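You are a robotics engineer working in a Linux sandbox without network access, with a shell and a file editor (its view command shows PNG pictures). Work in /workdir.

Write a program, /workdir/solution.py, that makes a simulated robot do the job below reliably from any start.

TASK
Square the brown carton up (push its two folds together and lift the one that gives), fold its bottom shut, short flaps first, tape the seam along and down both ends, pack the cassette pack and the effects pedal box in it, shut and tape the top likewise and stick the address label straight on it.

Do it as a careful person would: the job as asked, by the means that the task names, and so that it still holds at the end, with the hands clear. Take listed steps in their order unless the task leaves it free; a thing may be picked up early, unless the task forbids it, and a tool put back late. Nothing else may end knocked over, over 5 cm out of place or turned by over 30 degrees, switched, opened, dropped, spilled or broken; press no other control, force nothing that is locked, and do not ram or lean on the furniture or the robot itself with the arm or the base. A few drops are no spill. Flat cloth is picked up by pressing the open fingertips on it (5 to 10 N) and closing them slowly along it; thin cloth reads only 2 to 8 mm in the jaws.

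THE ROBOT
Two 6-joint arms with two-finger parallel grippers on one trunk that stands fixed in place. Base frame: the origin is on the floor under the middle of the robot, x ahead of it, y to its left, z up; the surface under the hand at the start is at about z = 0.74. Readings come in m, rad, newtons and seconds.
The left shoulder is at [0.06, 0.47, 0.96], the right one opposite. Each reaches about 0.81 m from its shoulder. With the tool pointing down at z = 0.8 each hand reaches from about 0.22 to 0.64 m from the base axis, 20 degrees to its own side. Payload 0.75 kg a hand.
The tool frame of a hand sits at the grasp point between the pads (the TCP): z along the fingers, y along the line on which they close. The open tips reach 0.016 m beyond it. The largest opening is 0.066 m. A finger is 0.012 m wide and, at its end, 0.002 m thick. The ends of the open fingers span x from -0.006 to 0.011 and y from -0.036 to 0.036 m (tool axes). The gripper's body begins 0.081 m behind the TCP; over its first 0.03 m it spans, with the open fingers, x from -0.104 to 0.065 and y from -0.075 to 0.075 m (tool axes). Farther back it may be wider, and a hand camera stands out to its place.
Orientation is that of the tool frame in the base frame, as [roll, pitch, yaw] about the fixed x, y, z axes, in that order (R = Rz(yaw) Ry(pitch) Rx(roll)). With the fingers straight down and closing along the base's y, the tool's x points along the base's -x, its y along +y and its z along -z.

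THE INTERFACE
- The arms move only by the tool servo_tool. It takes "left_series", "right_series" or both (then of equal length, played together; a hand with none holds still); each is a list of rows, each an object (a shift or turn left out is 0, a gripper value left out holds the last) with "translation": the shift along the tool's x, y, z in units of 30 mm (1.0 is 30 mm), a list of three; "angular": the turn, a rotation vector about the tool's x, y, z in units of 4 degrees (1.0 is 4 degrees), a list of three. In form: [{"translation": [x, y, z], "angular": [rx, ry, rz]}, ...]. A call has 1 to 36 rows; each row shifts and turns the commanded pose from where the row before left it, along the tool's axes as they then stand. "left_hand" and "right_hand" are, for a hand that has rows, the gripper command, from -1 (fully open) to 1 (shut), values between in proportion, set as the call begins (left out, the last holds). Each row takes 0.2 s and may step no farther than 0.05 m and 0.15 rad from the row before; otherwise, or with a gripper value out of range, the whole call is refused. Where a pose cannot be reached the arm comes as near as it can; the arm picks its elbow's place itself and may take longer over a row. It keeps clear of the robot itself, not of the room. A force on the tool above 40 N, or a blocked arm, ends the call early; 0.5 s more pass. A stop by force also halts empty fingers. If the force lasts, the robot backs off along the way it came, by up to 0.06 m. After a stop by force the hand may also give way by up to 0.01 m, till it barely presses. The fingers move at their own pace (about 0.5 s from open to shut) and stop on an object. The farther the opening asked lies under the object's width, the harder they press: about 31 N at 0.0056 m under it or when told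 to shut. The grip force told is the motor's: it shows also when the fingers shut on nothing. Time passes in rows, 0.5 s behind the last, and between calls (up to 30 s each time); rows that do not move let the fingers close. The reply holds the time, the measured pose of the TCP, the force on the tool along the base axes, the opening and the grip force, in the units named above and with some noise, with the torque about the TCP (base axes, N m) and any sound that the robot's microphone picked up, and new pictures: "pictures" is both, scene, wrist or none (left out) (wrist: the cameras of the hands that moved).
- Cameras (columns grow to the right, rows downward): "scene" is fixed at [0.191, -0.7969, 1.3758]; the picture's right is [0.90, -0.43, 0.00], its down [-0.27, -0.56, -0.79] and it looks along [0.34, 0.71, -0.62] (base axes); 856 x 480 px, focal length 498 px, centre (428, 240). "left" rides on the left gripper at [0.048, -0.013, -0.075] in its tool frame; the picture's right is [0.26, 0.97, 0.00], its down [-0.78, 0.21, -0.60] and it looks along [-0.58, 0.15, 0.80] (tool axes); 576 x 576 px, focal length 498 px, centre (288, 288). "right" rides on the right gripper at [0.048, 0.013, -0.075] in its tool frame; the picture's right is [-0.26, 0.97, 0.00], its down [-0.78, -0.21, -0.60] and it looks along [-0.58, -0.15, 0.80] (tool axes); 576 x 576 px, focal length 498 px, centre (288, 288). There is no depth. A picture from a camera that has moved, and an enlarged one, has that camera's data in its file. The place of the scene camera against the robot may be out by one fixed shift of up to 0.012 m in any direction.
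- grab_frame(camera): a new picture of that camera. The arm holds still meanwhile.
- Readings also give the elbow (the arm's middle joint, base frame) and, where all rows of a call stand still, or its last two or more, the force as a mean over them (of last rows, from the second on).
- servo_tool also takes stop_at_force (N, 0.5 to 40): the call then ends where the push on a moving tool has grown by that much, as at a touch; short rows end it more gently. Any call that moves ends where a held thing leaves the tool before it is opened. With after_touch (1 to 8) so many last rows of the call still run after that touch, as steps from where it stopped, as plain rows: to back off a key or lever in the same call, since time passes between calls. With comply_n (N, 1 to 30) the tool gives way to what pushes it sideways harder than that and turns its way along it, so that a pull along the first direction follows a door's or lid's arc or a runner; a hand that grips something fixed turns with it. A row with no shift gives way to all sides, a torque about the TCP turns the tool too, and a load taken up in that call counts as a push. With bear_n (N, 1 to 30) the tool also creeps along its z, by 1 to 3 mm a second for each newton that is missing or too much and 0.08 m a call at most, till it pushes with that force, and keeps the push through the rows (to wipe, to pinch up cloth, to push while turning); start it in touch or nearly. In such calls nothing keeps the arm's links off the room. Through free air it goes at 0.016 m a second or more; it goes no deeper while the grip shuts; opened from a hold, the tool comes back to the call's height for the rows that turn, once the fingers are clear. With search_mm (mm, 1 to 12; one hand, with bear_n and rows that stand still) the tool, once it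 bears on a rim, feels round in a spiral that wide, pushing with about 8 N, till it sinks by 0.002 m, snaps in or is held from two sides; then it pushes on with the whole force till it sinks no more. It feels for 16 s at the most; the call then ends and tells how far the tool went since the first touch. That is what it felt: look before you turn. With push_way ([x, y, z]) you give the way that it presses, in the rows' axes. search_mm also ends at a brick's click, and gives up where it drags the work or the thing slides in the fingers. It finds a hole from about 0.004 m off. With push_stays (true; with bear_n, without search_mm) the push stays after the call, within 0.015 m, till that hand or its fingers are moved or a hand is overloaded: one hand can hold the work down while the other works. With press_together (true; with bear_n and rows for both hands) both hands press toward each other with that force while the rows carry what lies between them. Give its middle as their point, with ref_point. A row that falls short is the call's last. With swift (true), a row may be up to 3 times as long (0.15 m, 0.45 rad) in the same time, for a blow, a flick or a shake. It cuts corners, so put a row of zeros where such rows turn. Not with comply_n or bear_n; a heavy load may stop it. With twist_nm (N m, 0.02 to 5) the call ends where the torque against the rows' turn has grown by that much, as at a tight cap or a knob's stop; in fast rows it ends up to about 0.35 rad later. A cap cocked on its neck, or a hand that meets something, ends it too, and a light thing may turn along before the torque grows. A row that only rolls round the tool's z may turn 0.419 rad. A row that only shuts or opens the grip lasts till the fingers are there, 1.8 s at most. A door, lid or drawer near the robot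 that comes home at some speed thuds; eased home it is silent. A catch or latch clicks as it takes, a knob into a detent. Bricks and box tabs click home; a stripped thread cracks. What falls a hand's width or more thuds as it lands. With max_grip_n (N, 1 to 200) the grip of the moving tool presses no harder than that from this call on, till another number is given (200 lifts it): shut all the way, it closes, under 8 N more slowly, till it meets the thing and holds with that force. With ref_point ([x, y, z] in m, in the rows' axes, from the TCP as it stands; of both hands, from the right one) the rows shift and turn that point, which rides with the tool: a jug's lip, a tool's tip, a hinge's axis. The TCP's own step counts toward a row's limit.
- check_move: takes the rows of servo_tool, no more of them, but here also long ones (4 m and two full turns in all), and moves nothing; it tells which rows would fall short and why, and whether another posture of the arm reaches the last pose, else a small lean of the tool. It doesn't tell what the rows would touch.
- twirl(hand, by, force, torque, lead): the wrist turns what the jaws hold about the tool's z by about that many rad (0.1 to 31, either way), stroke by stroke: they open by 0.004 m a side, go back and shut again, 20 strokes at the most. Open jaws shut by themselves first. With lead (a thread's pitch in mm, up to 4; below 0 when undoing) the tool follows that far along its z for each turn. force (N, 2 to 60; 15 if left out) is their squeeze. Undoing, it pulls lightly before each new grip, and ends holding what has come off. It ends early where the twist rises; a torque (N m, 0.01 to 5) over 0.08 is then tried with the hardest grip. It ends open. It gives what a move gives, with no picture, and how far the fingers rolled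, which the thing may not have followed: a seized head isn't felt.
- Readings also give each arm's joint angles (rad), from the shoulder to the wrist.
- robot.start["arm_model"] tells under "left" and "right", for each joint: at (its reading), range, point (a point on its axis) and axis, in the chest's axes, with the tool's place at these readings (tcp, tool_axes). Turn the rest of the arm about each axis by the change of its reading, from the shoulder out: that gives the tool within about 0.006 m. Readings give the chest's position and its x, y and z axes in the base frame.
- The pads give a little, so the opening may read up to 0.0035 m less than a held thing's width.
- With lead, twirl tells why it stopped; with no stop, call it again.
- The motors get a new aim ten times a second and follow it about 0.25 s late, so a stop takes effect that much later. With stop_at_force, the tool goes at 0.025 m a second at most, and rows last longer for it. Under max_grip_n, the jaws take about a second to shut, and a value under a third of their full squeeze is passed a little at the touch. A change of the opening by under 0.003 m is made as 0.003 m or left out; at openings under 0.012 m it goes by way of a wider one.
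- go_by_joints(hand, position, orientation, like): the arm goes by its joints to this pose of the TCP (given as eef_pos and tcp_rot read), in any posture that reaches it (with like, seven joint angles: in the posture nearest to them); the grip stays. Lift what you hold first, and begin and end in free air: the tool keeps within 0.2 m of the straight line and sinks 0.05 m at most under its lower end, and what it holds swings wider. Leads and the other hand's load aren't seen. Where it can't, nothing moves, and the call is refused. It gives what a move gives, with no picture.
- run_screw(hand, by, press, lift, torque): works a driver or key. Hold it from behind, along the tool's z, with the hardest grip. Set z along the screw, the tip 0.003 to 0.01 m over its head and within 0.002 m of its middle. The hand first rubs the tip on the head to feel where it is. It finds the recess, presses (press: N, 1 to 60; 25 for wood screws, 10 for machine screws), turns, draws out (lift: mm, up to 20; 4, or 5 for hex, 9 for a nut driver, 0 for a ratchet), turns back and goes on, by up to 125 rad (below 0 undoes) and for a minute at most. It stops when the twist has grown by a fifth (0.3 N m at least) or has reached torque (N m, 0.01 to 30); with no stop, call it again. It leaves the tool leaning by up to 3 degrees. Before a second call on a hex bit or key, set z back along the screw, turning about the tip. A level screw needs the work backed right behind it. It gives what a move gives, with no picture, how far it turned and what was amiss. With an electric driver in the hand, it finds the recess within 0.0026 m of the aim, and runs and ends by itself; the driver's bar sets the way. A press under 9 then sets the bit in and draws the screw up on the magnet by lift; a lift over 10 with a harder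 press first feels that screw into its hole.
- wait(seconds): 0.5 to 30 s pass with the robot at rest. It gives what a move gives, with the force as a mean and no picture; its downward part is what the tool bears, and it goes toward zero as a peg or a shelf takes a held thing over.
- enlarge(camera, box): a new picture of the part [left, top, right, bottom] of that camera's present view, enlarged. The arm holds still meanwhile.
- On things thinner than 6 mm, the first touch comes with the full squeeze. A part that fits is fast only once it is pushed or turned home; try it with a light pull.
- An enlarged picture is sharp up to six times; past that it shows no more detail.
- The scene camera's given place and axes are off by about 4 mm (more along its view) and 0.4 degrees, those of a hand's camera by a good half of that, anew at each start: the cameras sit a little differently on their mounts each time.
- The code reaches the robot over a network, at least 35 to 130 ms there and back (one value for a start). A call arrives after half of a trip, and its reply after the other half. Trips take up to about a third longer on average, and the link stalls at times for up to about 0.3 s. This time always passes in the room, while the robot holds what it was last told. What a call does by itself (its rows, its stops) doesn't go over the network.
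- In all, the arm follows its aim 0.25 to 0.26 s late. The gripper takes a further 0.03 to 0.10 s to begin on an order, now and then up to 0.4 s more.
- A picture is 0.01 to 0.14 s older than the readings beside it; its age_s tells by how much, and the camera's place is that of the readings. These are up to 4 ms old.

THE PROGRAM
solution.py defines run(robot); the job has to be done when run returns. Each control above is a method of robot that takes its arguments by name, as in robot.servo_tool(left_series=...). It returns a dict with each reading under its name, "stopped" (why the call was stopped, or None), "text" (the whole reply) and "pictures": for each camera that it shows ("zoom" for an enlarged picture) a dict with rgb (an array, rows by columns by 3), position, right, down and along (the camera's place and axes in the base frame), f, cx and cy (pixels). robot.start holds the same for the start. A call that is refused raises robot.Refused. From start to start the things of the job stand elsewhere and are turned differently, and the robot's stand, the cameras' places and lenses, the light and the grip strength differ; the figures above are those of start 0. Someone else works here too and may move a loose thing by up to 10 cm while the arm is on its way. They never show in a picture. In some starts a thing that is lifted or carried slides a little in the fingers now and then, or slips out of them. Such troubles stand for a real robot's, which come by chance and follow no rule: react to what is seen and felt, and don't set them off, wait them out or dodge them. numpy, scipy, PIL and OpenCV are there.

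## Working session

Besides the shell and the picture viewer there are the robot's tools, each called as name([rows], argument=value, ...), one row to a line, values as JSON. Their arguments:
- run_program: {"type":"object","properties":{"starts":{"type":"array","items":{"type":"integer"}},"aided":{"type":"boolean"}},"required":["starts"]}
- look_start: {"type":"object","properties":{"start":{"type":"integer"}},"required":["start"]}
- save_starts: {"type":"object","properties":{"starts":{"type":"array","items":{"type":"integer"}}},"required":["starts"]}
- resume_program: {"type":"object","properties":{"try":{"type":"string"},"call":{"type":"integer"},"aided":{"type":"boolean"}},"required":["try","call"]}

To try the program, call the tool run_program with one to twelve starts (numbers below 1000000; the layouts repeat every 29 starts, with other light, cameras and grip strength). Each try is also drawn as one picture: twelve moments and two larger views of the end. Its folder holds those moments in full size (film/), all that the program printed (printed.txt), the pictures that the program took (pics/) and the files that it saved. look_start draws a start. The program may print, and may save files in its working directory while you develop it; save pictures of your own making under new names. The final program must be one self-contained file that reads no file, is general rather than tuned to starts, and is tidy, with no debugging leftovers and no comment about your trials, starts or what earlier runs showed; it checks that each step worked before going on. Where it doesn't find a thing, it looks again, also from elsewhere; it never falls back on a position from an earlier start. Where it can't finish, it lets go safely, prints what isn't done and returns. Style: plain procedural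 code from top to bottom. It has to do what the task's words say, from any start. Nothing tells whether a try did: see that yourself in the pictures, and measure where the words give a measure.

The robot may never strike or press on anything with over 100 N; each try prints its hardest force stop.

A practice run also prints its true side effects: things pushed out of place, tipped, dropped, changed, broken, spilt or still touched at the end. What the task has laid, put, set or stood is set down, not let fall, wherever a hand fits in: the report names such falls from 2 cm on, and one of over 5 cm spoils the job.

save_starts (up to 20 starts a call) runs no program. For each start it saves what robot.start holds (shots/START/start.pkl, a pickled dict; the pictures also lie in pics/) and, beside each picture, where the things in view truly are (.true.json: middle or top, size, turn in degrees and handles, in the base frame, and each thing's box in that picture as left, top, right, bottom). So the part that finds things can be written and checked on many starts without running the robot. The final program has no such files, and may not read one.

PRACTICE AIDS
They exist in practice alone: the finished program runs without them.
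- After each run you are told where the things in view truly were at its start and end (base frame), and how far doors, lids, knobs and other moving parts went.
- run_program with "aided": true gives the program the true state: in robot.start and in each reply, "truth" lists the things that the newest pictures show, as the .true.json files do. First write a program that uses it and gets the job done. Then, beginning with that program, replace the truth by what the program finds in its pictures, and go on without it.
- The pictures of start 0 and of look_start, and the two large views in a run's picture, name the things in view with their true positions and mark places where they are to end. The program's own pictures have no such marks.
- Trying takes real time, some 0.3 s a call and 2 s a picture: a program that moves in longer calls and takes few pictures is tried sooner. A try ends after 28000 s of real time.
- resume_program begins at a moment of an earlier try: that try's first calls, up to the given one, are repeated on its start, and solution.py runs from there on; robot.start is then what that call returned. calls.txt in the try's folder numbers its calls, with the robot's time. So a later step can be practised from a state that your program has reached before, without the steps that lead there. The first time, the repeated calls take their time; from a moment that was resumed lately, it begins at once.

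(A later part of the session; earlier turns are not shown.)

```bash
cd /workdir; cat f/58_places.py f/90_run.py
```

```text
# ---------------------------------------------------------------- choosing places
# A move is (hand, opening, poses).

LOOSE = (CARTON, *GOODS)
TO_TAPING = vec(0, -0.022, 1)      # the carton is taped this far from its site: the gun is too heavy for a stretched arm


def drooping_gun():
    """How the gun sits in the hand when its heavy head has sunk between the fingers."""
    (p, R), (p2, R2) = gun_grip(np.zeros(3)), axes_of(np.zeros(3), GUN_HEIGHT)
    R = turn(R[:, 1], 15) @ R
    return R.T @ (p2 - p), R.T @ R2


def squaring_moves(pose):
    return [(LEFT, 0, [pinning(pose, -0.016, 0.035), pinning(pose, -0.016, 0), pinning(pose, 0.01, 0.003)]),
            (RIGHT, WIDE, [moved(lifting(pose, 0, 0.17), UP * 0.05), lifting(pose, 0, 0.17), *lifting_arc(pose, 0, 145)]),
            (RIGHT, WIDE, raising(vec(*pose[:3], 90), S.site))]


def working_moves(site):
    """What the hands do with the carton when it stands at the site."""
    def suppose(pose, rim):
        S.c, S.d, S.f = at_height(pose, rim), heading(pose[2]), heading(pose[2] - 90)

    moves = [(h, WIDE * (h == LEFT), flip_poses(h, flip_keys(site + TO_TAPING, site))) for h in HANDS]
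    for rim in (BOTTOM_UP, UPRIGHT):
        suppose(site, rim)
        moves += [(RIGHT, 0.033, [astride(wall, z) for z in (0.11, 0.05, -0.007)]) for wall in (NEAR, END_B)]
        moves += [(RIGHT, WIDE, loading_way(name)) for name in GOODS if rim == UPRIGHT]
        moves += [(LEFT, WIDE, [creasing(*key) for key in CREASE])]
        suppose(site + TO_TAPING, rim)
        moves += [(LEFT, 0.04, [pinching(flap, -0.05, 0.075, 0), *swinging(flap, 0, SWING)]) for flap in FLAP_SIDE]
        moves += [(RIGHT, 0, [poking(*key) for key in POKE]), (LEFT, WIDE, [holding(0.1, 0.09), holding(0.06, 0)]),
                  (LEFT, 0, [steadying(0.05, 0.04), steadying(0, 0)]), (RIGHT, 0.03, tape_way())]
    return moves + [(LEFT, 0.01, [laying(*key, 0) for key in LAY]), (RIGHT, 0.04, [dabbing(-0.05, 0.04), dabbing(0.05, 0)])]


def best_plan(h, opening, poses, skip):
    """The best postures for a move, and their worth: it is below 0 where the move leaves no margin."""
    def plan_worth(plan):
        return min(ease(h, plan) - 0.1, 10 * (clearance(h, plan, (*skip, 'arm', 'table'), opening).min() - 0.008),
                   5 * (0.598 - norm(links(h, plan)[3] - SHOULDER[h]).max()))
    return max(((plan, plan_worth(plan)) for plan in plans(h, poses)), key=lambda found: found[1], default=(None, -1))


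def worth(moves, skip=LOOSE):
    return min(best_plan(*move_, skip)[1] for move_ in moves)


def swept(moves):
    """The balls near the table that the arms fill in these moves."""
    balls = []
    for h, opening, poses in moves:
        plan = best_plan(h, opening, poses, LOOSE)[0]
        if plan is not None:
            centres, radii = arm_balls(h, plan, opening)
            balls += list(np.column_stack([centres.reshape(-1, 3), np.tile(radii, len(plan))]))
    return vec([ball for ball in balls if ball[2] - ball[3] < TABLE + 0.1]).reshape(-1, 4)


def lying_balls(pose, angles):
    """Points all over the lying carton, as it is opened to these angles."""
    faces = np.vstack([lying(vec(*pose[:3], angle))[0] for angle in angles])
    shares = grid(*[np.linspace(0, 1, 6)] * 2)
    points = faces[:, :1] + shares @ (faces[:, [1, 3]] - faces[:, :1])
    return np.pad(points.reshape(-1, 3), ((0, 0), (0, 1)))


def sliding_balls(start, end):
    """Points all over the flat carton, as it is slid from one pose to another."""
    sheet = grid(np.linspace(-LONG / 2, LONG / 2 + SHORT, 13), np.linspace(-0.126, 0.126, 9), [TABLE + 0.008])
    return np.pad(placed(sheet, sliding(start, end)[2:]).reshape(-1, 3), ((0, 0), (0, 1)))


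def gap_to(balls, boxes):
    return min((box_distance(balls[:, :3], box) - balls[:, 3]).min() for box in boxes)


def fixed_boxes():
    return [box for name, boxes in S.things.items() if name not in LOOSE for box in boxes]


def edge_gap(points):
    """How far the points stay within the table's edges."""
    return min(points[:, 0].min() - S.near_edge, S.left_edge - points[:, 1].max())


def site_balls(site):
    return np.vstack([balls_in(block(*axes_of(pose), (-END, -0.1, 0), (END, 0.1, 0.1)), 0.02)
                      for pose in (site[:3], site[:3] + TO_TAPING)])


def choose_site():
    """The place at which both hands work best on the standing carton."""
    def site_worth(site):
        corners = placed(grid((-END, END), (-HALF_SHORT, HALF_SHORT), [0]), site)
        return min(worth(working_moves(site)), 10 * (edge_gap(corners) + 0.015),
                   10 * (gap_to(site_balls(site), fixed_boxes()) - 0.01))

    S.gun = drooping_gun()
    S.site = max(grid((0.43, 0.44, 0.45, 0.46), (-0.135, -0.15, -0.165), [130]), key=site_worth)


def squaring_room(pose):
    """The room for the left fingertips on the table, and for the walls as they are folded over."""
    return min(edge_gap(placed(vec([[0.025, -0.142, 0]]), pose)) - 0.003,
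               gap_to(lying_balls(pose, (0, 100, 120, 138)), fixed_boxes()))


def best_pose(value, low, high, count):
    """Searches a range for the pose of the highest value. value(pose, best) may cut a hopeless case short."""
    best = (-np.inf, None)
    for k in range(count):
        near = 2 * k > count and best[1] is not None
        pose = best[1] + S.rng.normal(0, 1.5 - k / count, 3) * vec(0.01, 0.01, 4) if near else S.rng.uniform(low, high)
        best = max(best, (value(pose, best[0]), pose), key=lambda found: found[0])
    return best


def dragging_roll(start, end):
    """The best roll of the right hand for sliding the flat carton, after its worth."""
    return max((worth([(RIGHT, WIDE, dragging_way(start, end, roll, 0))]), roll) for roll in (0, 90, 180, 270))


def squaring_place():
    """The pose at which to open the flat carton: its present one if that will do."""
    def margin(pose):
        return min(squaring_room(pose), worth(squaring_moves(pose)) / 10 + 0.004, 0.02)

    def value(pose, best):
        cost = norm(pose[:2] - start[:2]) / 50 + abs(wrap(pose[2] - start[2])) / 25000
        if min(squaring_room(pose), 0.02) - cost < best or not postures(LEFT, *pinning(pose, 0.01, 0)):
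            return -np.inf
        found = gap_to(sliding_balls(start, pose), fixed_boxes()) + 0.005
        found = min(found, margin(pose)) if found - cost > best else found
        return (min(found, dragging_roll(start, pose)[0] / 10 + 0.015) if found - cost > best else found) - cost

    start = S.pose[CARTON]
    if margin(start) > 0.009:
        return start
    found, pose = best_pose(value, (0.41, -0.22, -128), (0.52, -0.05, -90), 500)
    return pose if found > margin(start) + 0.002 else start


def grips_on(name, pose, hands=HANDS):
    """The ways to take hold of one of the goods, best first: (worth, hand, turn, slant, cant)."""
    leans, found = [*product((0, 14, 28, 42, 55), [0]), *product((0, 28, 52), (5, -5, 9, -9, 14, -14))], []
    for (slant, cant), h, by in product(leans, hands, (0, 180)):
        poses = [carrying(name, pose, z, by, slant, cant) for z in (0, 0.07)]
        if all(postures(h, *each) for each in poses):
            value = min(worth([(h, WIDE, poses)], [name]), 0.12) - slant / 1000 - abs(cant) / 250 - cant ** 2 / 1500
            found.append((value, h, by, slant, cant))
    return sorted((each for each in found if each[0] > -0.2), reverse=True)


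def carrying_way(name, end, grips):
    """The best way to move one of the goods: (worth, hand, the hand's pose at the thing, its poses on the way)."""
    best, start = (-1,), S.pose[name]
    for (value, h, by, slant, cant), by_then in product(grips, (0, 180)):
        pose_at = partial(carrying, name, by=by, slant=slant, cant=cant)
        poses = [pose_at(start, 0), pose_at(start, 0.07),
                 *(carrying(name, end, z + shallower(cant), by_then, slant) for z in (0.07, 0))]
        cost = abs(wrap(end[2] + by_then - start[2] - by)) / 5000 + (grips[0][0] - value) / 2 + max(-value, 0) / 2
        if 0.12 - cost > best[0] and all(postures(h, *pose) for pose in poses[2:]):
            value = min(0.12, worth([(h, WIDE, poses[2:])], [name]), worth([(h, WIDE, poses)], S.things) + 0.06)
            if value > -0.04 and value - cost > best[0]:
                best = value - cost, h, pose_at, poses
    return best


def room_at(name, pose, zone):
    """How far one of the goods would stay from the zone (balls), the other things and the table's edges."""
    box = boxes_of(name, pose)[0]
    corners = faces_of(box).reshape(-1, 3)
    others = [other for key, boxes in S.things.items() if key != name for other in boxes]
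    return min(gap_to(zone, [box]) if len(zone) else 1, gap_to(balls_in(box, 0.012), others) - 0.01, edge_gap(corners) + 0.01)


def loading_worth(name, pose):
    poses = [loading_grip(name, pose), loading_grip(name, pose, LOAD_LIFT)]
    value = worth([(RIGHT, WIDE, poses)], [name])
    return min(value, worth([(RIGHT, WIDE, poses + loading_way(name))])) if value > -1 else value


def handing_worth(name, pose):
    return max((value for value, *_ in grips_on(name, pose, [RIGHT])), default=-1)


def new_place(name, zone, use=None):
    """The margin that is left at the best place outside the zone for one of the goods, and that place.

    use(name, pose) gives the worth of a place for what the right hand is to do next.
    """
    def value(pose, best):
        cost = 0.02 * norm(pose[:2] - S.pose[name][:2])
        margin = 0.02 if use else 0.03
        for limit in (lambda: room_at(name, pose, zone),
                      lambda: use(name, pose) / 10 + 0.008 if use else 1,
                      lambda: carrying_way(name, pose, grips)[0] / 8 + 0.018):
            if margin - cost > best:
                margin = min(margin, limit())
        return margin - cost

    grips = grips_on(name, S.pose[name])
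    if not grips:
        raise Trouble(f'the {name} is out of reach')
    low = -0.75 if any(h == RIGHT for _, h, *_ in grips) else -0.05
    return best_pose(value, (S.near_edge, low, -90), (0.62, 0.2 if use else S.left_edge, 90), 1200)


def best_gun_grip():
    """The variant of gun_grip that keeps the wrist farthest from its limits."""
    def grip_worth(pose_at):
        return min(worth([(RIGHT, 0.05, [pose_at(S.pose[GUN], z) for z in (0.12, 0.03, 0)])], [GUN]), 0.12)
    return max((partial(gun_grip, back=back, cant=cant) for cant in (0, 3, -3, 6, -6) for back in (0, 0.8)), key=grip_worth)


def gun_return():
    """The right hand's pose for laying the gun down, and the gun's. It is turned a little if the wrist needs that."""
    def return_worth(option):
        return min(worth([(RIGHT, 0.05, [moved(option[0], UP * 0.11), option[0]])], []), 0.1)

    poses = [S.pose[GUN] + vec(0, 0, by) for by in (0, 6, -6, 12, -12, 18)]
    return max(((with_gun(*axes_of(pose, GUN_HEIGHT))[:2], pose) for pose in poses), key=return_worth)


def label_way(pose, skew):
    return [*peeling(pose, skew), *(laying(*key, skew) for key in LAY)]


def label_skew():
    """The angle at which the left hand best takes the label and lays it on."""
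    def skew_worth(skew):
        way = label_way(S.pose[LABEL], skew)
        peel, lay = worth([(LEFT, 0.03, way[:-len(LAY)])], [LABEL]), worth([(LEFT, 0, way[-len(LAY):])])
        return min(peel, lay, 0.12) + 0.15 * bool(plans(LEFT, way)) - abs(skew) / 1000
    return max(np.arange(-45, 46, 7.5), key=skew_worth)


# ---------------------------------------------------------------- the job

def get_to_know_the_table():
    calibrate()
    survey()
    choose_site()


def open_carton():
    attempt(square_up)
    attempt(stand_up)


def shut_and_tape():
    fold_flaps()
    attempt(tape_seam, tries=2)


def pack_goods():
    attempt(turn_over)
    for name in GOODS:
        attempt(pack, name)


def label_carton():
    attempt(take_label)
    stick_label()
    if abs(label_on_carton()[2]) > 6:
        raise Trouble('the label is not straight')
    for h in HANDS:
        park(h)


def run(robot):
    steps = [('finding the things', get_to_know_the_table), ('squaring the carton up', open_carton),
             ('shutting and taping the bottom', shut_and_tape), ('packing the goods', pack_goods),
             ('shutting and taping the top', shut_and_tape), ('sticking the label on', label_carton)]
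    wake(robot)
    for k, (_, step) in enumerate(steps):
        try:
            step()
        except Exception as trouble:
            print(f'Stopped, since {trouble}. Not done: {", ".join(name for name, _ in steps[k:])}.')
            return give_up()
    print('The carton is packed, taped and labelled.')
```

```bash
cd /workdir; cat f/10_base.py f/20_arm.py
```

```text
"""Sets up the flat carton, packs it, tapes it and labels it.

The arms and cameras are first calibrated on the leaflet. Things are then found by
fitting their edges to the pictures, and every step is checked before the next one.
Lengths are in metres, forces in newtons, joint angles in radians and all other
angles in degrees.
"""
import re
from functools import partial
from itertools import combinations, product
from types import SimpleNamespace

import cv2
import numpy as np
from scipy.optimize import least_squares
from scipy.spatial.transform import Rotation

S = SimpleNamespace()      # what is known of the robot and of the things on the table


class Trouble(Exception):
    """A step did not work."""


# ---------------------------------------------------------------- geometry

def vec(*values):
    return np.array(values[0] if len(values) == 1 else values, float)


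UP = vec(0, 0, 1)
TABLE = 0.74


def norm(v):
    return np.linalg.norm(v, axis=-1)


def unit(v):
    return v / norm(v)[..., None]


def wrap(angle, period=360):
    return (angle + period / 2) % period - period / 2


def sin(angle):
    return np.sin(np.radians(angle))


def cos(angle):
    return np.cos(np.radians(angle))


def heading(yaw):
    return vec(cos(yaw), sin(yaw), 0)


def yaw_of(v):
    return np.degrees(np.arctan2(v[1], v[0]))


def rot(rotvec):
    return Rotation.from_rotvec(rotvec).as_matrix()


def rotvec(R):
    return Rotation.from_matrix(R).as_rotvec()


def turn(axis, angle):
    return rot(axis * np.radians(angle))


def frame(z, x):
    """The axes with this z, and with x as near to the given one as it can be."""
    z = unit(z)
    x = unit(x - z * (x @ z))
    return np.column_stack([x, np.cross(z, x), z])


def lean(side, angle):
    """The direction of fingers that point down from a hand leaning to that side."""
    return -side * sin(angle) - UP * cos(angle)


def at_height(p, z):
    return vec(p[0], p[1], z)


def between(keys, steps):
    """The rows of numbers after the first one, with steps filled in between."""
    keys = vec(keys)
    return [a + (b - a) * k / steps for a, b in zip(keys, keys[1:]) for k in range(1, steps + 1)]


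def block(origin, R, low, high):
    """A box as (middle, axes, half sizes), from its corners in the given frame."""
    low, high = vec(low), vec(high)
    return origin + R @ (low + high) / 2, R, (high - low) / 2


def box_distance(points, box):
    middle, R, half = box
    out = np.abs((points - middle) @ R) - half
    return norm(np.maximum(out, 0)) + np.minimum(out.max(-1), 0)


def balls_in(box, radius):
    """Balls (x, y, z, r) that roughly fill a box."""
    middle, R, half = box
    inner = np.maximum(half - radius * 0.75, 0)
    grid = vec(list(product(*(np.linspace(-e, e, 1 + int(np.ceil(1.6 * e / radius))) for e in inner))))
    return np.column_stack([middle + grid @ R.T, np.full(len(grid), radius)])


# ---------------------------------------------------------------- the arms

HANDS = LEFT, RIGHT = 'left', 'right'
OTHER = {LEFT: RIGHT, RIGHT: LEFT}
SIDE = {LEFT: -1.0, RIGHT: 1.0}
SHOULDER = {LEFT: vec(0.06, 0.47, 0.96), RIGHT: vec(0.06, -0.47, 0.96)}
UPPER_ARM, CRANK, FOREARM, HAND = 0.30585, 0.1959, 0.3, 0.1997
LOWEST = vec(-2.2, -1.815, 0.30, -3.05, -1.83, -3.05)
HIGHEST = vec(2.2, 1.22, 3.0, 3.05, 2.199, 3.05)
TIP = 0.016                # the fingertips lie this far beyond the TCP
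WIDE = 0.066
DOWN = frame(-UP, vec(-1, 0, 0))
TRUNK = [block(np.zeros(3), np.eye(3), (-0.3, -0.6, 0), (0.167, 0.6, 0.841)),
         block(np.zeros(3), np.eye(3), (-0.3, -0.6, 0), (0.06, 0.6, 0.9))]


def about_axis(axis, angle):
    i, j = (axis + 1) % 3, (axis + 2) % 3
    R = np.zeros(np.shape(angle) + (3, 3))
    R[..., axis, axis] = 1
    R[..., i, i] = R[..., j, j] = np.cos(angle)
    R[..., j, i], R[..., i, j] = np.sin(angle), -np.sin(angle)
    return R


def links(h, q):
    """TCP, tool axes, elbow and wrist for one posture or for an array of them."""
    q = np.moveaxis(q, -1, 0)
    base = about_axis(2, q[0])
    elbow = SHOULDER[h] + (base @ about_axis(1, q[1] + CRANK))[..., 2] * UPPER_ARM
    fore = base @ about_axis(1, q[1] + q[2])
    wrist = elbow + fore[..., 2] * FOREARM
    R = fore @ about_axis(2, q[3]) @ about_axis(1, q[4]) @ about_axis(2, q[5])
    return wrist + R[..., 2] * HAND, R, elbow, wrist


def tool_pose(h, q):
    return links(h, q)[:2]


def postures(h, p, R):
    """The two postures (wrist bent either way) that give a pose, if it is in reach."""
    d = p - R[:, 2] * HAND - SHOULDER[h]
    far = norm(d)
    if not 0.05 < far < UPPER_ARM + FOREARM:
        return []
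    q0, slope = np.arctan2(d[1], d[0]), np.arctan2(norm(d[:2]), d[2])
    q1 = slope - np.arccos((UPPER_ARM ** 2 + far ** 2 - FOREARM ** 2) / (2 * UPPER_ARM * far)) - CRANK
    q2 = slope + np.arccos((FOREARM ** 2 + far ** 2 - UPPER_ARM ** 2) / (2 * FOREARM * far)) - q1
    M = (about_axis(2, q0) @ about_axis(1, q1 + q2)).T @ R
    q3, q4, q5 = np.arctan2(M[1, 2], M[0, 2]), np.arccos(np.clip(M[2, 2], -1, 1)), np.arctan2(M[2, 1], -M[2, 0])
    return [vec(q0, q1, q2, q3, q4, q5), wrap(vec(q0, q1, q2, q3 + np.pi, -q4, q5 + np.pi), 2 * np.pi)]


def slack(h, q):
    """How far the joints stay from their limits."""
    q = q - S.offset[h]
    return np.minimum(q - LOWEST, HIGHEST - q).min()


def follow(h, q, poses):
    """The postures that lead on from q through the poses, or None if the arm cannot follow."""
    out = []
    for pose in poses:
        options = postures(h, *pose[:2])
        if not options:
            return None
        step = min((wrap(option - q, 2 * np.pi) for option in options), key=lambda d: np.abs(d).sum())
        q = q + step
        if slack(h, q) < 0.02:
            return None
        out.append(q)
    return vec(out)


def jacobian(h, q):
    p, R, elbow, wrist = links(h, q)
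    base = about_axis(2, q[0])
    fore = base @ about_axis(1, q[1] + q[2])
    axes = vec(UP, base[:, 1], base[:, 1], fore[:, 2], (fore @ about_axis(2, q[3]))[:, 1], R[:, 2])
    through = vec(SHOULDER[h], SHOULDER[h], elbow, wrist, wrist, wrist)
    return np.hstack([np.cross(axes, p - through), axes]).T


def torques(h, q, force, point):
    """Joint torques for a force (base axes) that the tool exerts at a point (tool axes)."""
    return jacobian(h, q).T @ np.r_[force, np.cross(tool_pose(h, q)[1] @ point, force)]


# ---------------------------------------------------------------- keeping clear

def arm_balls(h, q, width, carried=True):
    """Centres and radii of balls that fill the arm and what it holds, for an array of postures."""
    finger = vec([0.002, 0.002, 0.011, 0.005], [0.006, 0.003, -0.003, 0.006], [-0.003, 0.003, -0.003, 0.006],
                 [0.009, 0.006, -0.02, 0.008], [-0.008, 0.006, -0.02, 0.008], [0.013, 0.009, -0.04, 0.011],
                 [-0.013, 0.009, -0.04, 0.011], [0.015, 0.012, -0.062, 0.014], [-0.015, 0.012, -0.062, 0.014])
    finger = finger + vec(0, width / 2, 0, 0)
    body = [[x, y, -0.095, 0.02] for x in (-0.009, 0.009) for y in (-0.06, -0.03, 0, 0.03, 0.06)]
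    body += [[0.052, 0.013 * SIDE[h], -0.083, 0.02], [-0.08, 0, -0.112, 0.032], [-0.045, 0, -0.13, 0.018],
             [0, 0, -0.135, 0.038], [0, 0, -0.17, 0.038], [0, 0, -0.2, 0.038]]
    local = np.vstack([finger, finger * vec(1, -1, 1, 1), body, S.carried[h] if carried else np.zeros((0, 4))])
    p, R, elbow, wrist = links(h, q)
    t = np.linspace(0.15, 1, 7)[:, None]
    centres = np.concatenate([p[:, None] + local[:, :3] @ np.swapaxes(R, 1, 2),
                              wrist[:, None] + t * (elbow - wrist)[:, None],
                              elbow[:, None] + t[:4] * (SHOULDER[h] - elbow)[:, None]], 1)
    return centres, np.r_[local[:, 3], [0.038] * 7, [0.045] * 4]


def clearance(h, q, skip=(), width=None, carried=True):
    """For each posture, the least distance from the arm to everything that is not skipped."""
    centres, radii = arm_balls(h, np.atleast_2d(q), S.width[h] if width is None else width, carried)
    gaps = [box_distance(centres, box) for name, boxes in S.things.items() if name not in skip for box in boxes]
    gaps += [box_distance(centres, box) for box in TRUNK if 'trunk' not in skip]
    if 'table' not in skip:
        gaps.append(centres[..., 2] - TABLE)
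    if 'arm' not in skip:
        others, other_radii = arm_balls(OTHER[h], S.q[OTHER[h]][None], S.width[OTHER[h]])
        square = (centres ** 2).sum(-1)[..., None] + (others[0] ** 2).sum(-1) - 2 * centres @ others[0].T
        gaps.append((np.sqrt(np.maximum(square, 0)) - other_radii).min(-1))
    return (np.min(gaps, 0) - radii).min(1)


def route(h, goal):
    """Postures by which the arm gets to the goal without touching anything, or None."""
    start = S.q[h]
    ends = [(q, min(S.gap, clearance(h, q)[0] - 0.003)) for q in (start, goal)]

    def free(a, b):
        line = np.linspace(a, b, 2 + int(np.abs(b - a).max() / 0.04))
        need = np.min([np.minimum(S.gap, gap + 0.06 * np.abs(line - q).max(1)) for q, gap in ends], 0)
        return (clearance(h, line) >= need).all()

    def raised(q):
        p, R = tool_pose(h, q)
        higher = [follow(h, q, [(p + UP * z - R[:, 2] * back, R)]) for z in (0.05, 0.12, 0.2) for back in (0, 0.05)]
        higher = [x[0] for x in higher if x is not None] + [q - vec(0, a, 0, 0, 0, 0) for a in (0.2, 0.4, 0.7)]
        return [q] + [x for x in higher if slack(h, x) > 0.05 and free(q, x)]

    if free(start, goal):
        return [goal]
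    outs, ins = raised(start), raised(goal)
    ways = [[a, b] for a in outs for b in ins]
    for _ in range(400):
        a, b = outs[S.rng.integers(len(outs))], ins[S.rng.integers(len(ins))]
        via = a + (b - a) * S.rng.uniform(0, 1, 6) + S.rng.normal(0, 0.3, 6) - vec(0, 0.2, 0, 0, 0, 0)
        if slack(h, via) > 0.05:
            ways.append([a, via, b])
    weight = vec(3, 3, 2, 1, 1, 0.5)
    for way in sorted(ways, key=lambda w: norm(np.diff([start, *w, goal], axis=0) * weight).sum() + len(w)):
        if all(free(a, b) for a, b in zip(way, way[1:])):
            return [q for q in way if q is not start and q is not goal] + [goal]
    return None
```

```bash
cd /workdir; cat f/25_move.py
```

```text
# ---------------------------------------------------------------- moving
# A pose is (position, axes) or (position, axes, force that the hand is to exert).

PLAY = vec(2.4, 8.2, 6.8, 2.7, 3.8, 3.5) / 1000      # how far friction keeps each joint behind its aim
SAG = vec(0, 3.6, 1.9, 12.5, 4.8, 20) / 1000         # give per N m of the arm's own weight
STIFFNESS = vec(260, 285, 300, 48, 90, 12)
NO_FORCE = np.zeros(3)
FULL_SQUEEZE = 200


def joint_signs(h):
    return vec(SIDE[h], 1, 1, SIDE[h], 1, SIDE[h])


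def read_pose(h):
    return vec(S.reply[h + '_eef_pos']), Rotation.from_euler('xyz', S.reply[h + '_tcp_rot']).as_matrix()


def take_readings(reply):
    """Notes where the arms are. The coarse joint readings are refined with the pose reading."""
    S.reply = reply
    S.heard += reply.get('heard') or ''
    for h in HANDS:
        q = vec(reply[h + '_joint angles'])[[0, 1, 3, 4, 5, 6]] * joint_signs(h)
        (p, R), (p0, R0), J = read_pose(h), tool_pose(h, q), jacobian(h, q)
        miss = np.r_[p - p0, rotvec(R @ R0.T)]
        S.q[h] = q + J.T @ np.linalg.solve(J @ J.T + np.diag([0.003] * 3 + [0.1] * 3), miss) + S.offset[h]
        S.width[h] = reply[h + '_width']


def where(h):
    return tool_pose(h, S.q[h])


def aim(h):
    return tool_pose(h, S.goal[h])


def aim_here(h):
    """Starts afresh from where the arm has got to, as the robot does after a stop."""
    S.goal[h], S.way[h], S.trim[h], S.bend[h] = S.q[h], np.zeros(6), np.zeros(6), np.zeros(6)
    S.sent[h] = tool_pose(h, command(h, S.q[h], NO_FORCE))


def command(h, q, force):
    """The posture to ask for, so that the soft joints rest at q while the hand exerts the force."""
    elbow, wrist = links(h, q)[2:]
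    outward = heading(np.degrees(q[0]))
    upper, fore = (elbow - SHOULDER[h]) @ outward, (wrist - elbow) @ outward
    own = torques(h, q, UP * 7.85, vec(-0.008, 0, -0.11)) - vec(0, 10.8 * upper + 3.4 * fore, 3.4 * fore, 0, 0, 0)
    push = torques(h, q, force, S.contact[h])
    load = torques(h, q, UP * S.load[h][0], S.load[h][1])
    bend = push / STIFFNESS
    S.way[h] = np.clip(S.way[h] + (q - S.goal[h] + 0.15 * (bend - S.bend[h])) / 0.0015, -1, 1)
    S.goal[h], S.bend[h], S.force[h] = q, bend, force
    play = PLAY + vec(0, 0.00155 * abs(own + push + load)[1], 0, 0, 0, 0)
    return q - S.offset[h] + S.trim[h] + SAG * own + bend + load / STIFFNESS + play * S.way[h]


def line(a, b, step, spin, count=1):
    """The poses after a, up to b, at most a step and a spin (degrees) apart."""
    (p, R, F), (p2, R2, F2) = (*a, NO_FORCE)[:3], (*b, NO_FORCE)[:3]
    w = rotvec(R.T @ R2)
    count = int(np.ceil(max(count, norm(p2 - p) / step, np.degrees(norm(w)) / spin, norm(F2 - F) / 2.5)))
    return [(p + (p2 - p) * t, R @ rot(w * t), F + (F2 - F) * t) for t in np.arange(1, count + 1) / count]


def through(poses, step=0.02, spin=6):
    return [pose for a, b in zip(poses, poses[1:]) for pose in line(a, b, step, spin)]


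def path(h, *poses, step=0.02, spin=6):
    """The rows from the hand's present aim through the poses."""
    return through([(*aim(h), S.force[h]), *poses], step, spin)


def check_grips():
    for h in HANDS:
        if S.width[h] < 0.5 * S.gripped[h]:
            S.gripped[h] = 0
            raise Trouble(f'something slipped out of the {h} hand')


def was_stopped():
    """Tells whether the last call ended early for a harmless reason. Any other reason is trouble."""
    stopped = S.reply['stopped']
    for h in HANDS if stopped else ():
        aim_here(h)
    check_grips()
    if stopped and 'left the tool' not in stopped:
        raise Trouble('a hand met something')
    return bool(stopped)


def as_row(a, b):
    return {'translation': (a[1].T @ (b[0] - a[0]) / 0.03).tolist(),
            'angular': (np.degrees(rotvec(a[1].T @ b[1])) / 4).tolist()}


def play(paths, grips=None, tries=6, **options):
    """Plays lists of poses, one list a hand, together. grips gives openings to go to."""
    count = max(len(poses) for poses in paths.values())
    paths = {h: poses + poses[-1:] * (count - len(poses)) for h, poses in paths.items()}
    plans = {h: follow(h, S.goal[h], poses) for h, poses in paths.items()}
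    if any(plan is None for plan in plans.values()) or not tries:
        raise Trouble('a pose cannot be reached')
    resting = {h: [(*aim(h), S.force[h])] * count for h in HANDS}
    sent, steps = {h: [S.sent[h]] for h in paths}, []
    for k in range(count):
        asked = {h: tool_pose(h, command(h, plans[h][k], (*paths[h][k], NO_FORCE)[2])) for h in paths}
        parts = max(len(line(sent[h][-1], asked[h], 0.048, 8.3)) for h in paths)
        steps += [k] * parts
        for h in paths:
            sent[h] += [pose[:2] for pose in line(sent[h][-1], asked[h], 0.048, 8.3, parts)]
            S.sent[h] = sent[h][-1]
    hands = {h + '_hand': float(np.clip(1 - 2 * width / WIDE, -1, 1)) for h, width in (grips or {}).items()}
    S.gripped.update({h: 0 for h in grips or {}})
    for k in range(0, len(steps), 36):
        rows = {h + '_series': list(map(as_row, sent[h][k:k + 36], sent[h][k + 1:])) for h in paths}
        take_readings(S.robot.servo_tool(**rows, **hands, **options))
        short = dict(re.findall(r'(left|right) hand out of reach.*?row (\d+)', S.reply['text']))
        if short and not S.reply['stopped']:
            row = k + min(map(int, short.values()))
            return fall_short({h: sent[h][row - (h in short):] for h in paths}, {h: plans[h][steps[row - 1]] for h in paths})
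        if was_stopped():
            row = re.search(r'row (\d+)', S.reply['stopped'])
            done = steps[min(k + int(row[1]) - 1, len(steps) - 1) if row else k]
            rest = {h: poses[done:done + 1] + poses[done:] for h, poses in (resting | paths).items()}
            return play(rest, grips, tries - 1)


def fall_short(rest, goals):
    """The robot has ended a move at the first of these poses. That will do if the last one is near."""
    for h, poses in rest.items():
        S.sent[h], S.goal[h] = poses[0], goals[h]
    check_grips()
    if max(norm(poses[-1][0] - poses[0][0]) for poses in rest.values()) > 0.016:
        raise Trouble('a pose cannot be reached')


def move(h, *poses, step=0.02, spin=6, grip=None):
    play({h: path(h, *poses, step=step, spin=spin)}, None if grip is None else {h: grip})


def shift(h, by, step=0.02, grip=None):
    p, R = aim(h)
    move(h, (p + by, R), step=step, grip=grip)


def grip(h, width, squeeze=FULL_SQUEEZE):
    play({h: [(*aim(h), S.force[h])] * 2}, {h: width}, max_grip_n=squeeze)


def press(h, force):
    move(h, (*aim(h), force))


def lag(h):
    """How far the point with which the hand works stays behind its aim."""
    (p, R), (p2, R2) = aim(h), where(h)
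    return p - p2 + (R - R2) @ S.contact[h]


def feel(h, pose, force, most=0.015):
    """Presses on the surface that should be at the pose, and tells how far off it really is."""
    way, off = unit(force), np.zeros(3)
    while norm(off) < most:
        move(h, (pose[0] + off, pose[1], force), step=0.005)
        miss = lag(h) @ way
        off = off - way * miss
        if miss > -0.002:
            break
    if norm(off) > most:
        raise Trouble(f'the {h} hand did not meet what it felt for')
    move(h, (pose[0] + off, pose[1], force))
    return off


def poised(point, R, x=0.0, y=0.0):
    """The pose that puts the fingertips (or a point beside them) at a place."""
    return point - R @ vec(x, y, TIP), R


def moved(pose, by):
    return (pose[0] + by, *pose[1:])


def turned(pose, point, axis, angle):
    Q = turn(axis, angle)
    return (point + Q @ (pose[0] - point), Q @ pose[1], *pose[2:])


def settle(h, tolerance=0.0015):
    """In free air: corrects what friction has left of the last move."""
    play({h: [aim(h)] * 2})
    for _ in range(3):
        if norm(lag(h)) < tolerance:
            return
        miss = S.goal[h] - S.q[h]
        S.trim[h] = S.trim[h] + np.where(miss * S.way[h] > 0, np.clip(miss, -0.015, 0.015), 0)
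        S.way[h] = np.where(np.abs(miss) > 0.002, np.sign(miss), S.way[h])
        play({h: [aim(h)] * 4})


def skim(h, poses):
    """Leads the hand closely over a surface, and corrects its height after each short step."""
    sunk = 0
    for pose in poses:
        move(h, moved(pose, UP * sunk), step=0.004)
        sunk = lag(h)[2]


def pause(seconds):
    take_readings(S.robot.wait(seconds=seconds))


def hop(h, q, splits=4):
    """One move by the joints. A move that the robot refuses is made in two halves."""
    asked = command(h, q, NO_FORCE)
    p, R = S.sent[h] = tool_pose(h, asked)
    try:
        take_readings(S.robot.go_by_joints(hand=h, position=p.tolist(),
                                           orientation=Rotation.from_matrix(R).as_euler('xyz').tolist(),
                                           like=np.insert(asked * joint_signs(h), 2, 0).tolist()))
    except S.robot.Refused:
        aim_here(h)
        if not splits:
            raise Trouble(f'the {h} arm would not take a posture')
        hop(h, (S.q[h] + q) / 2, splits - 1)
        hop(h, q, splits - 1)
    was_stopped()


def travel(h, goal):
    """Takes the arm to a posture through free air."""
    way = route(h, goal)
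    if way is None:
        raise Trouble(f'there is no free way for the {h} arm')
    for end in way:
        start = S.q[h]
        aim_here(h)
        for q in np.linspace(start, end, 2 + int(np.max(np.abs(end - start) / vec(0.7, 0.5, 0.6, 1.6, 1, 3))))[1:]:
            hop(h, q)


def is_smooth(plan):
    return plan is not None and np.abs(np.diff(plan, axis=0)).max(initial=0) < 0.6


def plans(h, poses):
    """The arrays of postures, one for each way of bending the wrist, that lead through the poses."""
    rows = [poses[0]] + through(poses, 0.03, 8)
    found = [follow(h, q, rows) for q in postures(h, *poses[0][:2])]
    return [q for q in found if is_smooth(q)]


def ease(h, plan):
    """How far a plan stays from the joint limits and from the stretched wrist."""
    return min(slack(h, plan), np.abs(plan[:, 4]).min() + 0.15, 0.35)


def approach(h, *poses, grip_to=None):
    """Travels to the first pose, in a posture from which the hand can go on through the others."""
    options = plans(h, poses)
    if not options:
        raise Trouble(f'a place is out of reach of the {h} hand')
    if grip_to is not None:
        grip(h, grip_to)
    travel(h, max(options, key=lambda q: ease(h, q) - 0.02 * np.abs(q[0] - S.q[h]).sum())[0])


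def bring(h, *poses):
    """Like approach, but in a straight line where that can be done."""
    first = path(h, poses[0])
    plan = follow(h, S.goal[h], first + through(poses))
    if is_smooth(plan) and clearance(h, plan[:len(first)]).min() > 0.012:
        move(h, poses[0], spin=4)
    else:
        approach(h, *poses)


def take_up(h, balls=(), weight=0.0, middle=NO_FORCE):
    """Notes what the hand carries (in tool axes), or that it carries nothing."""
    S.gripped[h] = S.width[h] if weight else 0
    S.carried[h], S.load[h], S.contact[h] = vec(balls).reshape(-1, 4), (weight, middle), vec(0, 0, TIP)


def in_tool(h, balls):
    p, R = where(h)
    return np.column_stack([(balls[:, :3] - p) @ R, balls[:, 3]])
```

```bash
cd /workdir; cat f/64_fold.py f/66_tape.py f/68_pack.py
```

```text
# ---------------------------------------------------------------- folding the flaps

def pinch_wall(wall):
    def poses_at(pose):
        return [astride(wall, z, pose[wall]) for z in (0.11, 0.09, 0.05, -0.007)]

    _, over, *down = reach_for(RIGHT, CARTON, poses_at, 0.04)
    move(RIGHT, over)
    settle(RIGHT)
    move(RIGHT, *down, step=0.015)
    close_on(RIGHT, 'carton', 0.003, 0.0025)


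def leave_wall():
    press(RIGHT, NO_FORCE)
    grip(RIGHT, 0.033)
    p, R = aim(RIGHT)
    move(RIGHT, (p + UP * 0.057, R), (p + UP * 0.117, frame(lean(R[:, 0], 12), R[:, 0])), step=0.015)


def is_at(place, tolerance):
    x, y, yaw = S.pose[CARTON][:3] - place
    return norm(vec(x, y, 0.003 * wrap(yaw))) < tolerance


def slide_to(place):
    """Slides the open carton to a place, if it is not there."""
    if is_at(place, 0.012):
        return
    pinch_wall(NEAR)
    note_carton(vec(*place, *S.pose[CARTON][3:]))
    move(RIGHT, moved(aim(RIGHT), UP * 0.006), astride(NEAR, -0.001), astride(NEAR, -0.007), step=0.005, spin=2)
    leave_wall()
    look_at_carton(RIGHT)


def fold_end_a():
    """Creases the short flap at end A against its wall, so that it stays down. The right hand holds end B."""
    if S.pose[CARTON][END_A] > 70:
        return
    slide_to(S.site)
    pinch_wall(END_B)
    press(RIGHT, -UP * 10)
    approach(LEFT, *(creasing(*key) for key in CREASE), grip_to=WIDE)
    move(LEFT, creasing(*CREASE[1]))
    settle(LEFT)
    move(LEFT, *(creasing(*key) for key in between(CREASE[1:], 4)))
    for opening in (0.052, 0.04, 0.028, 0.016):
        grip(LEFT, opening)
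        move(LEFT, creasing(0.93 * opening - 0.002, -0.032, 22, opening))
    pause(12)
    out = [(0.016, -0.032, 22), (0.045, -0.03, 22), (0.04, 0.03, 25), (0, 0.06, 35), (-0.05, 0.09, 40)]
    move(LEFT, *(creasing(*key, 0.055) for key in between(out, 3)), grip=0.055)
    leave_wall()
    if look_at_carton(LEFT, expect={END_A: 95})[END_A] < 70:
        raise Trouble('a short flap does not stay down')


def take_flap(flap):
    """The left hand pinches a long flap."""
    def poses_at(pose):
        return [pinching(flap, -0.05, 0.075), pinching(flap, -0.012, 0.064), *swinging(flap, pose[flap], SWING)]

    _, before, on, *_ = reach_for(LEFT, CARTON, poses_at, 0.04)
    move(LEFT, before)
    settle(LEFT)
    move(LEFT, on, step=0.01)
    close_on(LEFT, 'flap', 0.003, 0.0025)


def swing(flap, start, end):
    move(LEFT, *((*pose, -UP * 6) for pose in swinging(flap, start, end)), spin=4)


def leave_flap(flap):
    pause(8)
    swing(flap, SWING, 48)
    press(LEFT, NO_FORCE)
    move(LEFT, aim(LEFT), aim(LEFT), grip=0.018)
    shift(LEFT, -aim(LEFT)[1][:, 2] * 0.075, step=0.012)
    if look_at_carton(LEFT, expect={flap: 45, END_B: 87})[flap] < 34:
        raise Trouble('a long flap springs back too far')


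def fold_end_b():
    """The right hand holds the short flap at end B down while the left one folds the far flap over it."""
    if min(S.pose[CARTON][[FAR, END_B]]) > 34:
        return
    slide_to(S.site + TO_TAPING)
    take_flap(FAR)
    swing(FAR, S.pose[CARTON][FAR], 0)
    approach(RIGHT, *(poking(*key) for key in POKE), grip_to=0)
    move(RIGHT, poking(*POKE[1]))
    settle(RIGHT)
    move(RIGHT, *(poking(*key) for key in between(POKE[1:], 4)))
    swing(FAR, 0, 45)
    move(RIGHT, *(poking(*key) for key in between(POKE[-1:] + UNPOKE, 3)))
    shift(RIGHT, -S.d * 0.04 - S.f * 0.05 + UP * 0.04)
    swing(FAR, 45, SWING)
    park(RIGHT)
    leave_flap(FAR)
    if S.pose[CARTON][END_B] < 34:
        raise Trouble('a short flap came up again')


def fold_near_flap():
    if not is_at(S.site + TO_TAPING, 0.025):
        slide_to(S.site + TO_TAPING)
        park(RIGHT)
    take_flap(NEAR)
    swing(NEAR, S.pose[CARTON][NEAR], SWING)
    leave_flap(NEAR)


def hold_shut():
    """The left hand presses both long flaps down."""
    reach_for(LEFT, CARTON, lambda pose: [holding(0.11, 0.1), holding(0.06, 0.065), holding(0.06, 0)], WIDE)
    move(LEFT, holding(0.06, 0.065))
    settle(LEFT)
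    move(LEFT, holding(0.06, 0.015), step=0.008)
    move(LEFT, (*holding(0.06, 0), -UP * 15), step=0.004, grip=0.05)
    S.way_out[LEFT] = [holding(0.06, 0), holding(0.06, 0.065), holding(0.11, 0.1)]
    pose = look_at_carton(expect=None if is_taped() else {NEAR: 88, FAR: 88})
    if lag(LEFT)[2] < -0.012 or min(pose[[NEAR, FAR]]) < 60:
        raise Trouble('the long flaps do not lie flat')
    note_carton(vec(*pose[:4], 90, 90, 90, 90))


def fold_flaps():
    attempt(fold_end_a)
    attempt(fold_end_b)
    attempt(fold_near_flap)


# ---------------------------------------------------------------- taping

def see_gun():
    """Measures how the gun sits in the right hand."""
    (p, R), (origin, axes), model = where(RIGHT), S.gun, gun_model()

    def seat(x):
        Q = rot(np.radians(x[3:]))
        return Q @ origin + x[:3], Q @ axes

    def shape(x):
        return [p + (seat(x)[0] + part @ seat(x)[1].T) @ R.T for part in model]

    views = [close_up(p + R @ (origin + axes @ ROLL), 0.16), picture(RIGHT)]
    guesses = [vec(0, 0, 0, 0, by, 0) for by in (-16, -8, 0, 8, 16)]
    x, _, quality = best_fit(views, shape, guesses, (0.002, 0.001, 0.002, 1, 4, 1), GUN)
    if quality < GOOD_FIT:
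        raise Trouble('the tape gun is not in the hand as it should be')
    S.gun = origin, axes = seat(x)
    take_up(RIGHT, np.vstack([balls_in(box, 0.02) for box in gun_boxes(origin, axes)]), WEIGHT[GUN], origin + axes @ vec(0.04, -0.01, 0))
    S.contact[RIGHT] = origin + axes @ ROLLER


def roll(*keys, off=NO_FORCE, step=0.005):
    move(RIGHT, *(moved(taping(*key), off) for key in keys), step=step, spin=4)


def take_gun():
    pose_at = best_gun_grip()
    pick(RIGHT, GUN, pose_at, 0.05, 0.024, [pose_at(S.pose[GUN], z) for z in (0.03, 0.12)])
    (p, R), (origin, axes) = where(RIGHT), axes_of(S.pose[GUN], GUN_HEIGHT)
    S.gun = R.T @ (origin - p), R.T @ axes
    move(RIGHT, pose_at(S.pose[GUN], 0.03), pose_at(S.pose[GUN], 0.12), step=0.012)
    see_gun()


def get_ready_to_tape():
    """The left hand holds the flaps shut, and the right one brings the gun's roller to end B."""
    if not is_at(S.site + TO_TAPING, 0.03) and not is_taped():
        fold_near_flap()
    hold_shut()
    take_gun()
    approach(RIGHT, taping(-0.17, 0.09, 80), *tape_way())
    see_gun()
    roll((-0.17, 0.025, 80), (-0.15, -0.02, 110), (-0.135, -0.05, 125), step=0.01)
    settle(RIGHT)
    see_gun()


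def run_tape():
    """Runs the tape up end B, along the seam and down end A, and cuts it."""
    at, r = END + ROLLER_RADIUS, ROLLER_RADIUS
    press(LEFT, -UP * 18)
    roll((-at - 0.008, -0.055, 125))
    wall = feel(RIGHT, taping(-at, -0.055, 125), S.d * 5.5, 0.025)
    roll((-at, -0.01, 125, 5.5, 1), (-at, -0.01, 125), (-at - 0.003, 0.01, 115), (-END - 0.005, 0.022, 95), (-0.098, 0.02, 80), off=wall)
    top = feel(RIGHT, moved(taping(-0.098, r, 80), wall), -UP * 7, 0.025)
    roll((-0.05, r, 74, 1, -7), (0.01, r, 70, 1, -7), off=wall + top)

    del S.way_out[LEFT]
    move(LEFT, holding(0.06, 0), holding(0.06, 0.008), holding(0.075, 0.02), holding(0.12, 0.03), step=0.006)
    approach(LEFT, steadying(0.045, 0.035), steadying(0, 0.01), steadying(0, 0), grip_to=0)
    move(LEFT, steadying(0, 0.01), step=0.012)
    move(LEFT, steadying(0, 0), (*steadying(0, 0), -UP * 22), step=0.005)

    roll((0.06, r, 56, 1, -9), (0.098, r, 45, 1, -9), (0.098, r, 45), (0.105, 0.024, 42), (END + 0.024, 0.02, 38),
         (at + 0.012, -0.012, 32), off=wall + top)
    wall = top + feel(RIGHT, moved(taping(at, -0.012, 32), top), -S.d * 5.5, 0.025)
    roll((at, -0.035, 28, -5.5, -1), (at, -0.055, 25, -5.5, -1), (at, -0.055, 28, -5), off=wall)
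    S.heard = ''
    roll((at, -0.055, 35, -4), (at, -0.055, 55, -4), off=wall)
    if 'snap' not in S.heard:
        roll((at, -0.06, 65, -4), (at, -0.06, 55, -4), off=wall)
    roll((at, -0.055, 55), (at + 0.015, -0.06, 55), (at + 0.028, -0.065, 55), off=wall)
    if 'snap' not in S.heard:
        raise Trouble('the tape was not cut')

    move(LEFT, steadying(0, 0), steadying(0.01, 0.025), steadying(0.08, 0.09), step=0.01)
    park(LEFT)
    roll(*TAPE_EXIT, step=0.02)


def put_gun_back():
    see_gun()
    end, _ = gun_return()
    approach(RIGHT, moved(end, UP * 0.11), end)
    see_gun()
    set_down(RIGHT, *gun_return())


def tape_seam():
    attempt(get_ready_to_tape)
    run_tape()
    put_gun_back()
    park(RIGHT)
    S.taped.add(S.rim)
    look_at_carton()
    seam, *ends = tape_shares()
    if seam < 0.5:
        S.taped.remove(S.rim)
    if min(seam, *ends) < 0.5:
        raise Trouble('the tape does not lie along the seam and down both ends')


# ---------------------------------------------------------------- turning over and packing

def turn_over():
    """Both hands clamp the carton by its ends and roll it onto its taped bottom."""
    make_room(swept(working_moves(S.site)[:2]))
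    pose = look_at_carton()
    keys = flip_keys(pose, S.site)
    for h, above in ((RIGHT, UP * 0.08 - S.f * 0.05), (LEFT, UP * 0.1)):
        poses = [each[:2] for each in flip_poses(h, keys)]
        approach(h, moved(poses[0], above), *poses, grip_to=WIDE * (h == LEFT))
        move(h, poses[0], step=0.015)
    if has_moved(pose, look_at_carton()):
        raise Trouble('the carton is not where it was')
    keys = flip_keys(S.pose[CARTON], S.site)[1:]
    for h in HANDS:
        move(h, flip_poses(h, keys)[0], step=0.01)
        settle(h)
    steps = [4, 4, 6, 6] + [4] * 9 + [16, 4, 4]
    rows = [row for a, b, count in zip(keys, keys[1:], steps) for row in between([a, b], count)]
    play({h: flip_poses(h, rows[:-8]) for h in HANDS})
    play({h: flip_poses(h, rows[-8:]) for h in HANDS})
    S.rim = UPRIGHT
    note_carton(vec(*S.site, 0, 0, 0, 0, 0))
    move(LEFT, moved(aim(LEFT), S.d * 0.005 + UP * 0.05), moved(aim(LEFT), S.d * 0.04 + UP * 0.17))
    shift(RIGHT, -S.f * 0.08 - S.d * 0.02 + UP * 0.2)
    for h in HANDS:
        park(h)
    look_at_carton()


def bring_near(name):
    """Moves one of the goods, from hand to hand if need be, to where the right hand can load it from."""
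    zone = site_balls(S.pose[CARTON])
    for need in (0.02, -0.03, -0.05, -0.06):
        if loading_worth(name, S.pose[name]) > need:
            return
        margin, place = new_place(name, zone, loading_worth)
        if margin < 0.003:
            margin, place = max((margin, place), new_place(name, zone, handing_worth), key=lambda found: found[0])
        if margin < -0.008:
            break
        carry(name, place)
    raise Trouble(f'the {name} cannot be brought near the carton')


def pack(name):
    """The right hand sets one of the goods on the carton's floor."""
    look_again(name)
    slide_to(S.site)
    bring_near(name)
    pick(RIGHT, name, partial(loading_grip, name), WIDE, GOODS[name][1] - 0.0015,
         [loading_grip(name, S.pose[name], LOAD_LIFT), *loading_way(name)])
    move(RIGHT, loading_grip(name, S.pose[name], 0.03), loading_grip(name, S.pose[name], LOAD_LIFT))
    look_at_carton()
    way = loading_way(name)
    move(RIGHT, way[0])
    settle(RIGHT)
    move(RIGHT, way[1], step=0.008)
    lower(RIGHT, way[2:])
    if where(RIGHT)[0][2] > way[-1][0][2] + 0.022:
        move(RIGHT, *way[1::-1], step=0.008)
        raise Trouble(f'the {name} did not go down to the floor')
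    del S.held[RIGHT]
    take_up(RIGHT)
    move(RIGHT, aim(RIGHT), aim(RIGHT), grip=WIDE)
    move(RIGHT, moved(way[-1], UP * 0.04), moved(way[-1], UP * 0.19 + S.f * 0.005), step=0.012)
    park(RIGHT)
    look_at_carton()
    if not is_packed(name):
        locate(name)
        raise Trouble(f'the {name} is not in the carton')


# ---------------------------------------------------------------- the label

def take_label():
    """The left hand peels the label off its feeder."""
    look_again(LABEL)
    S.skew = label_skew()
    way = label_way if plans(LEFT, label_way(S.pose[LABEL], S.skew)) else peeling
    reach_for(LEFT, LABEL, lambda pose: way(pose, S.skew), 0.03)
    _, before, on, *peel, lifted = peeling(S.pose[LABEL], S.skew)
    move(LEFT, before, step=0.01)
    settle(LEFT)
    move(LEFT, on, step=0.005)
    grip(LEFT, 0)
    move(LEFT, *peel, step=0.005)
    move(LEFT, lifted)
    if is_on_feeder():
        raise Trouble('the label is still on its feeder')
    look_at_carton()
    bring(LEFT, *(laying(*key, S.skew) for key in LAY))


def is_on_feeder():
    """Whether the scene camera shows the label on its feeder."""
    view = close_up(S.things[LABEL][0][0], 0.16)
    sheet = placed(grid(np.linspace(-0.05, 0.01, 7), np.linspace(-0.03, 0.03, 7), [FEEDER_TOP]), S.pose[LABEL])
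    held = behind_balls(view.p, sheet, (where(LEFT)[0] - heading(S.pose[LABEL][2]) * 0.06)[None], 0.07)
    seen = sheet[visible(view, sheet, np.zeros((0, 4, 3)), LABEL) & ~held]
    return len(seen) > 10 and sample(colours(view)['white'], project(view, seen)).mean() > 0.5


def stick_label():
    """The left hand lays the label on, and the right one presses it down."""
    settle(LEFT)
    move(LEFT, *(laying(*key, S.skew) for key in LAY[1:]), step=0.005)
    approach(RIGHT, dabbing(-0.05, 0.06), dabbing(-0.045, 0), dabbing(0.05, 0), grip_to=0.04)
    dab(-0.045, False)
    move(LEFT, laying(0.043, 0.016, S.skew), grip=0.012)
    move(LEFT, laying(0.05, 0.018, S.skew), laying(0.11, 0.018, S.skew), step=0.004)
    move(LEFT, laying(0.17, 0.08, S.skew), step=0.012)
    park(LEFT)
    for s in (-0.02, 0.005, 0.028, 0.05):
        dab(s)
    move(RIGHT, dabbing(0.05, 0.08))
    park(RIGHT)


def dab(s, lift=True):
    if S.force[RIGHT].any():
        shift(RIGHT, UP * 0.012, step=0.006)
    move(RIGHT, dabbing(s, 0.012), step=0.012)
    move(RIGHT, dabbing(s, 0), (*dabbing(s, 0), -UP * 8), step=0.005)
    if lift:
        move(RIGHT, dabbing(s, 0), dabbing(s, 0.012), step=0.006)


def label_on_carton():
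    """The label's place along and across the carton's top, and its angle to the seam."""
    def shape(pose):
        return [part + UP * (S.rim + TOP - FEEDER_TOP) for part in shape_of(LABEL)(pose)]

    pose = look_at_carton()
    view, _ = sight_of(patch(np.linspace(-0.06, 0.06, 7), np.linspace(-0.07, 0, 5), [TOP]), UP)
    guesses = [vec(*on_carton(s, LABEL_SIDE, 0)[:2], pose[2] + by) for s in (-0.015, 0, 0.015) for by in (-10, 0, 10)]
    label, _, quality = best_fit([view], shape, guesses, (0.008, 0.008, 5), CARTON)
    sheet = placed(grid(np.linspace(-0.05, 0.05, 7), (-0.033, 0.033), [S.rim + TOP]), label)
    if quality < GOOD_FIT or sample(colours(view)['white'], project(view, sheet)).mean() < 0.3:
        raise Trouble('the label is not on the carton')
    middle = at_height(label, S.rim) - S.c
    return middle @ S.d, middle @ S.f, label[2] - pose[2]
```

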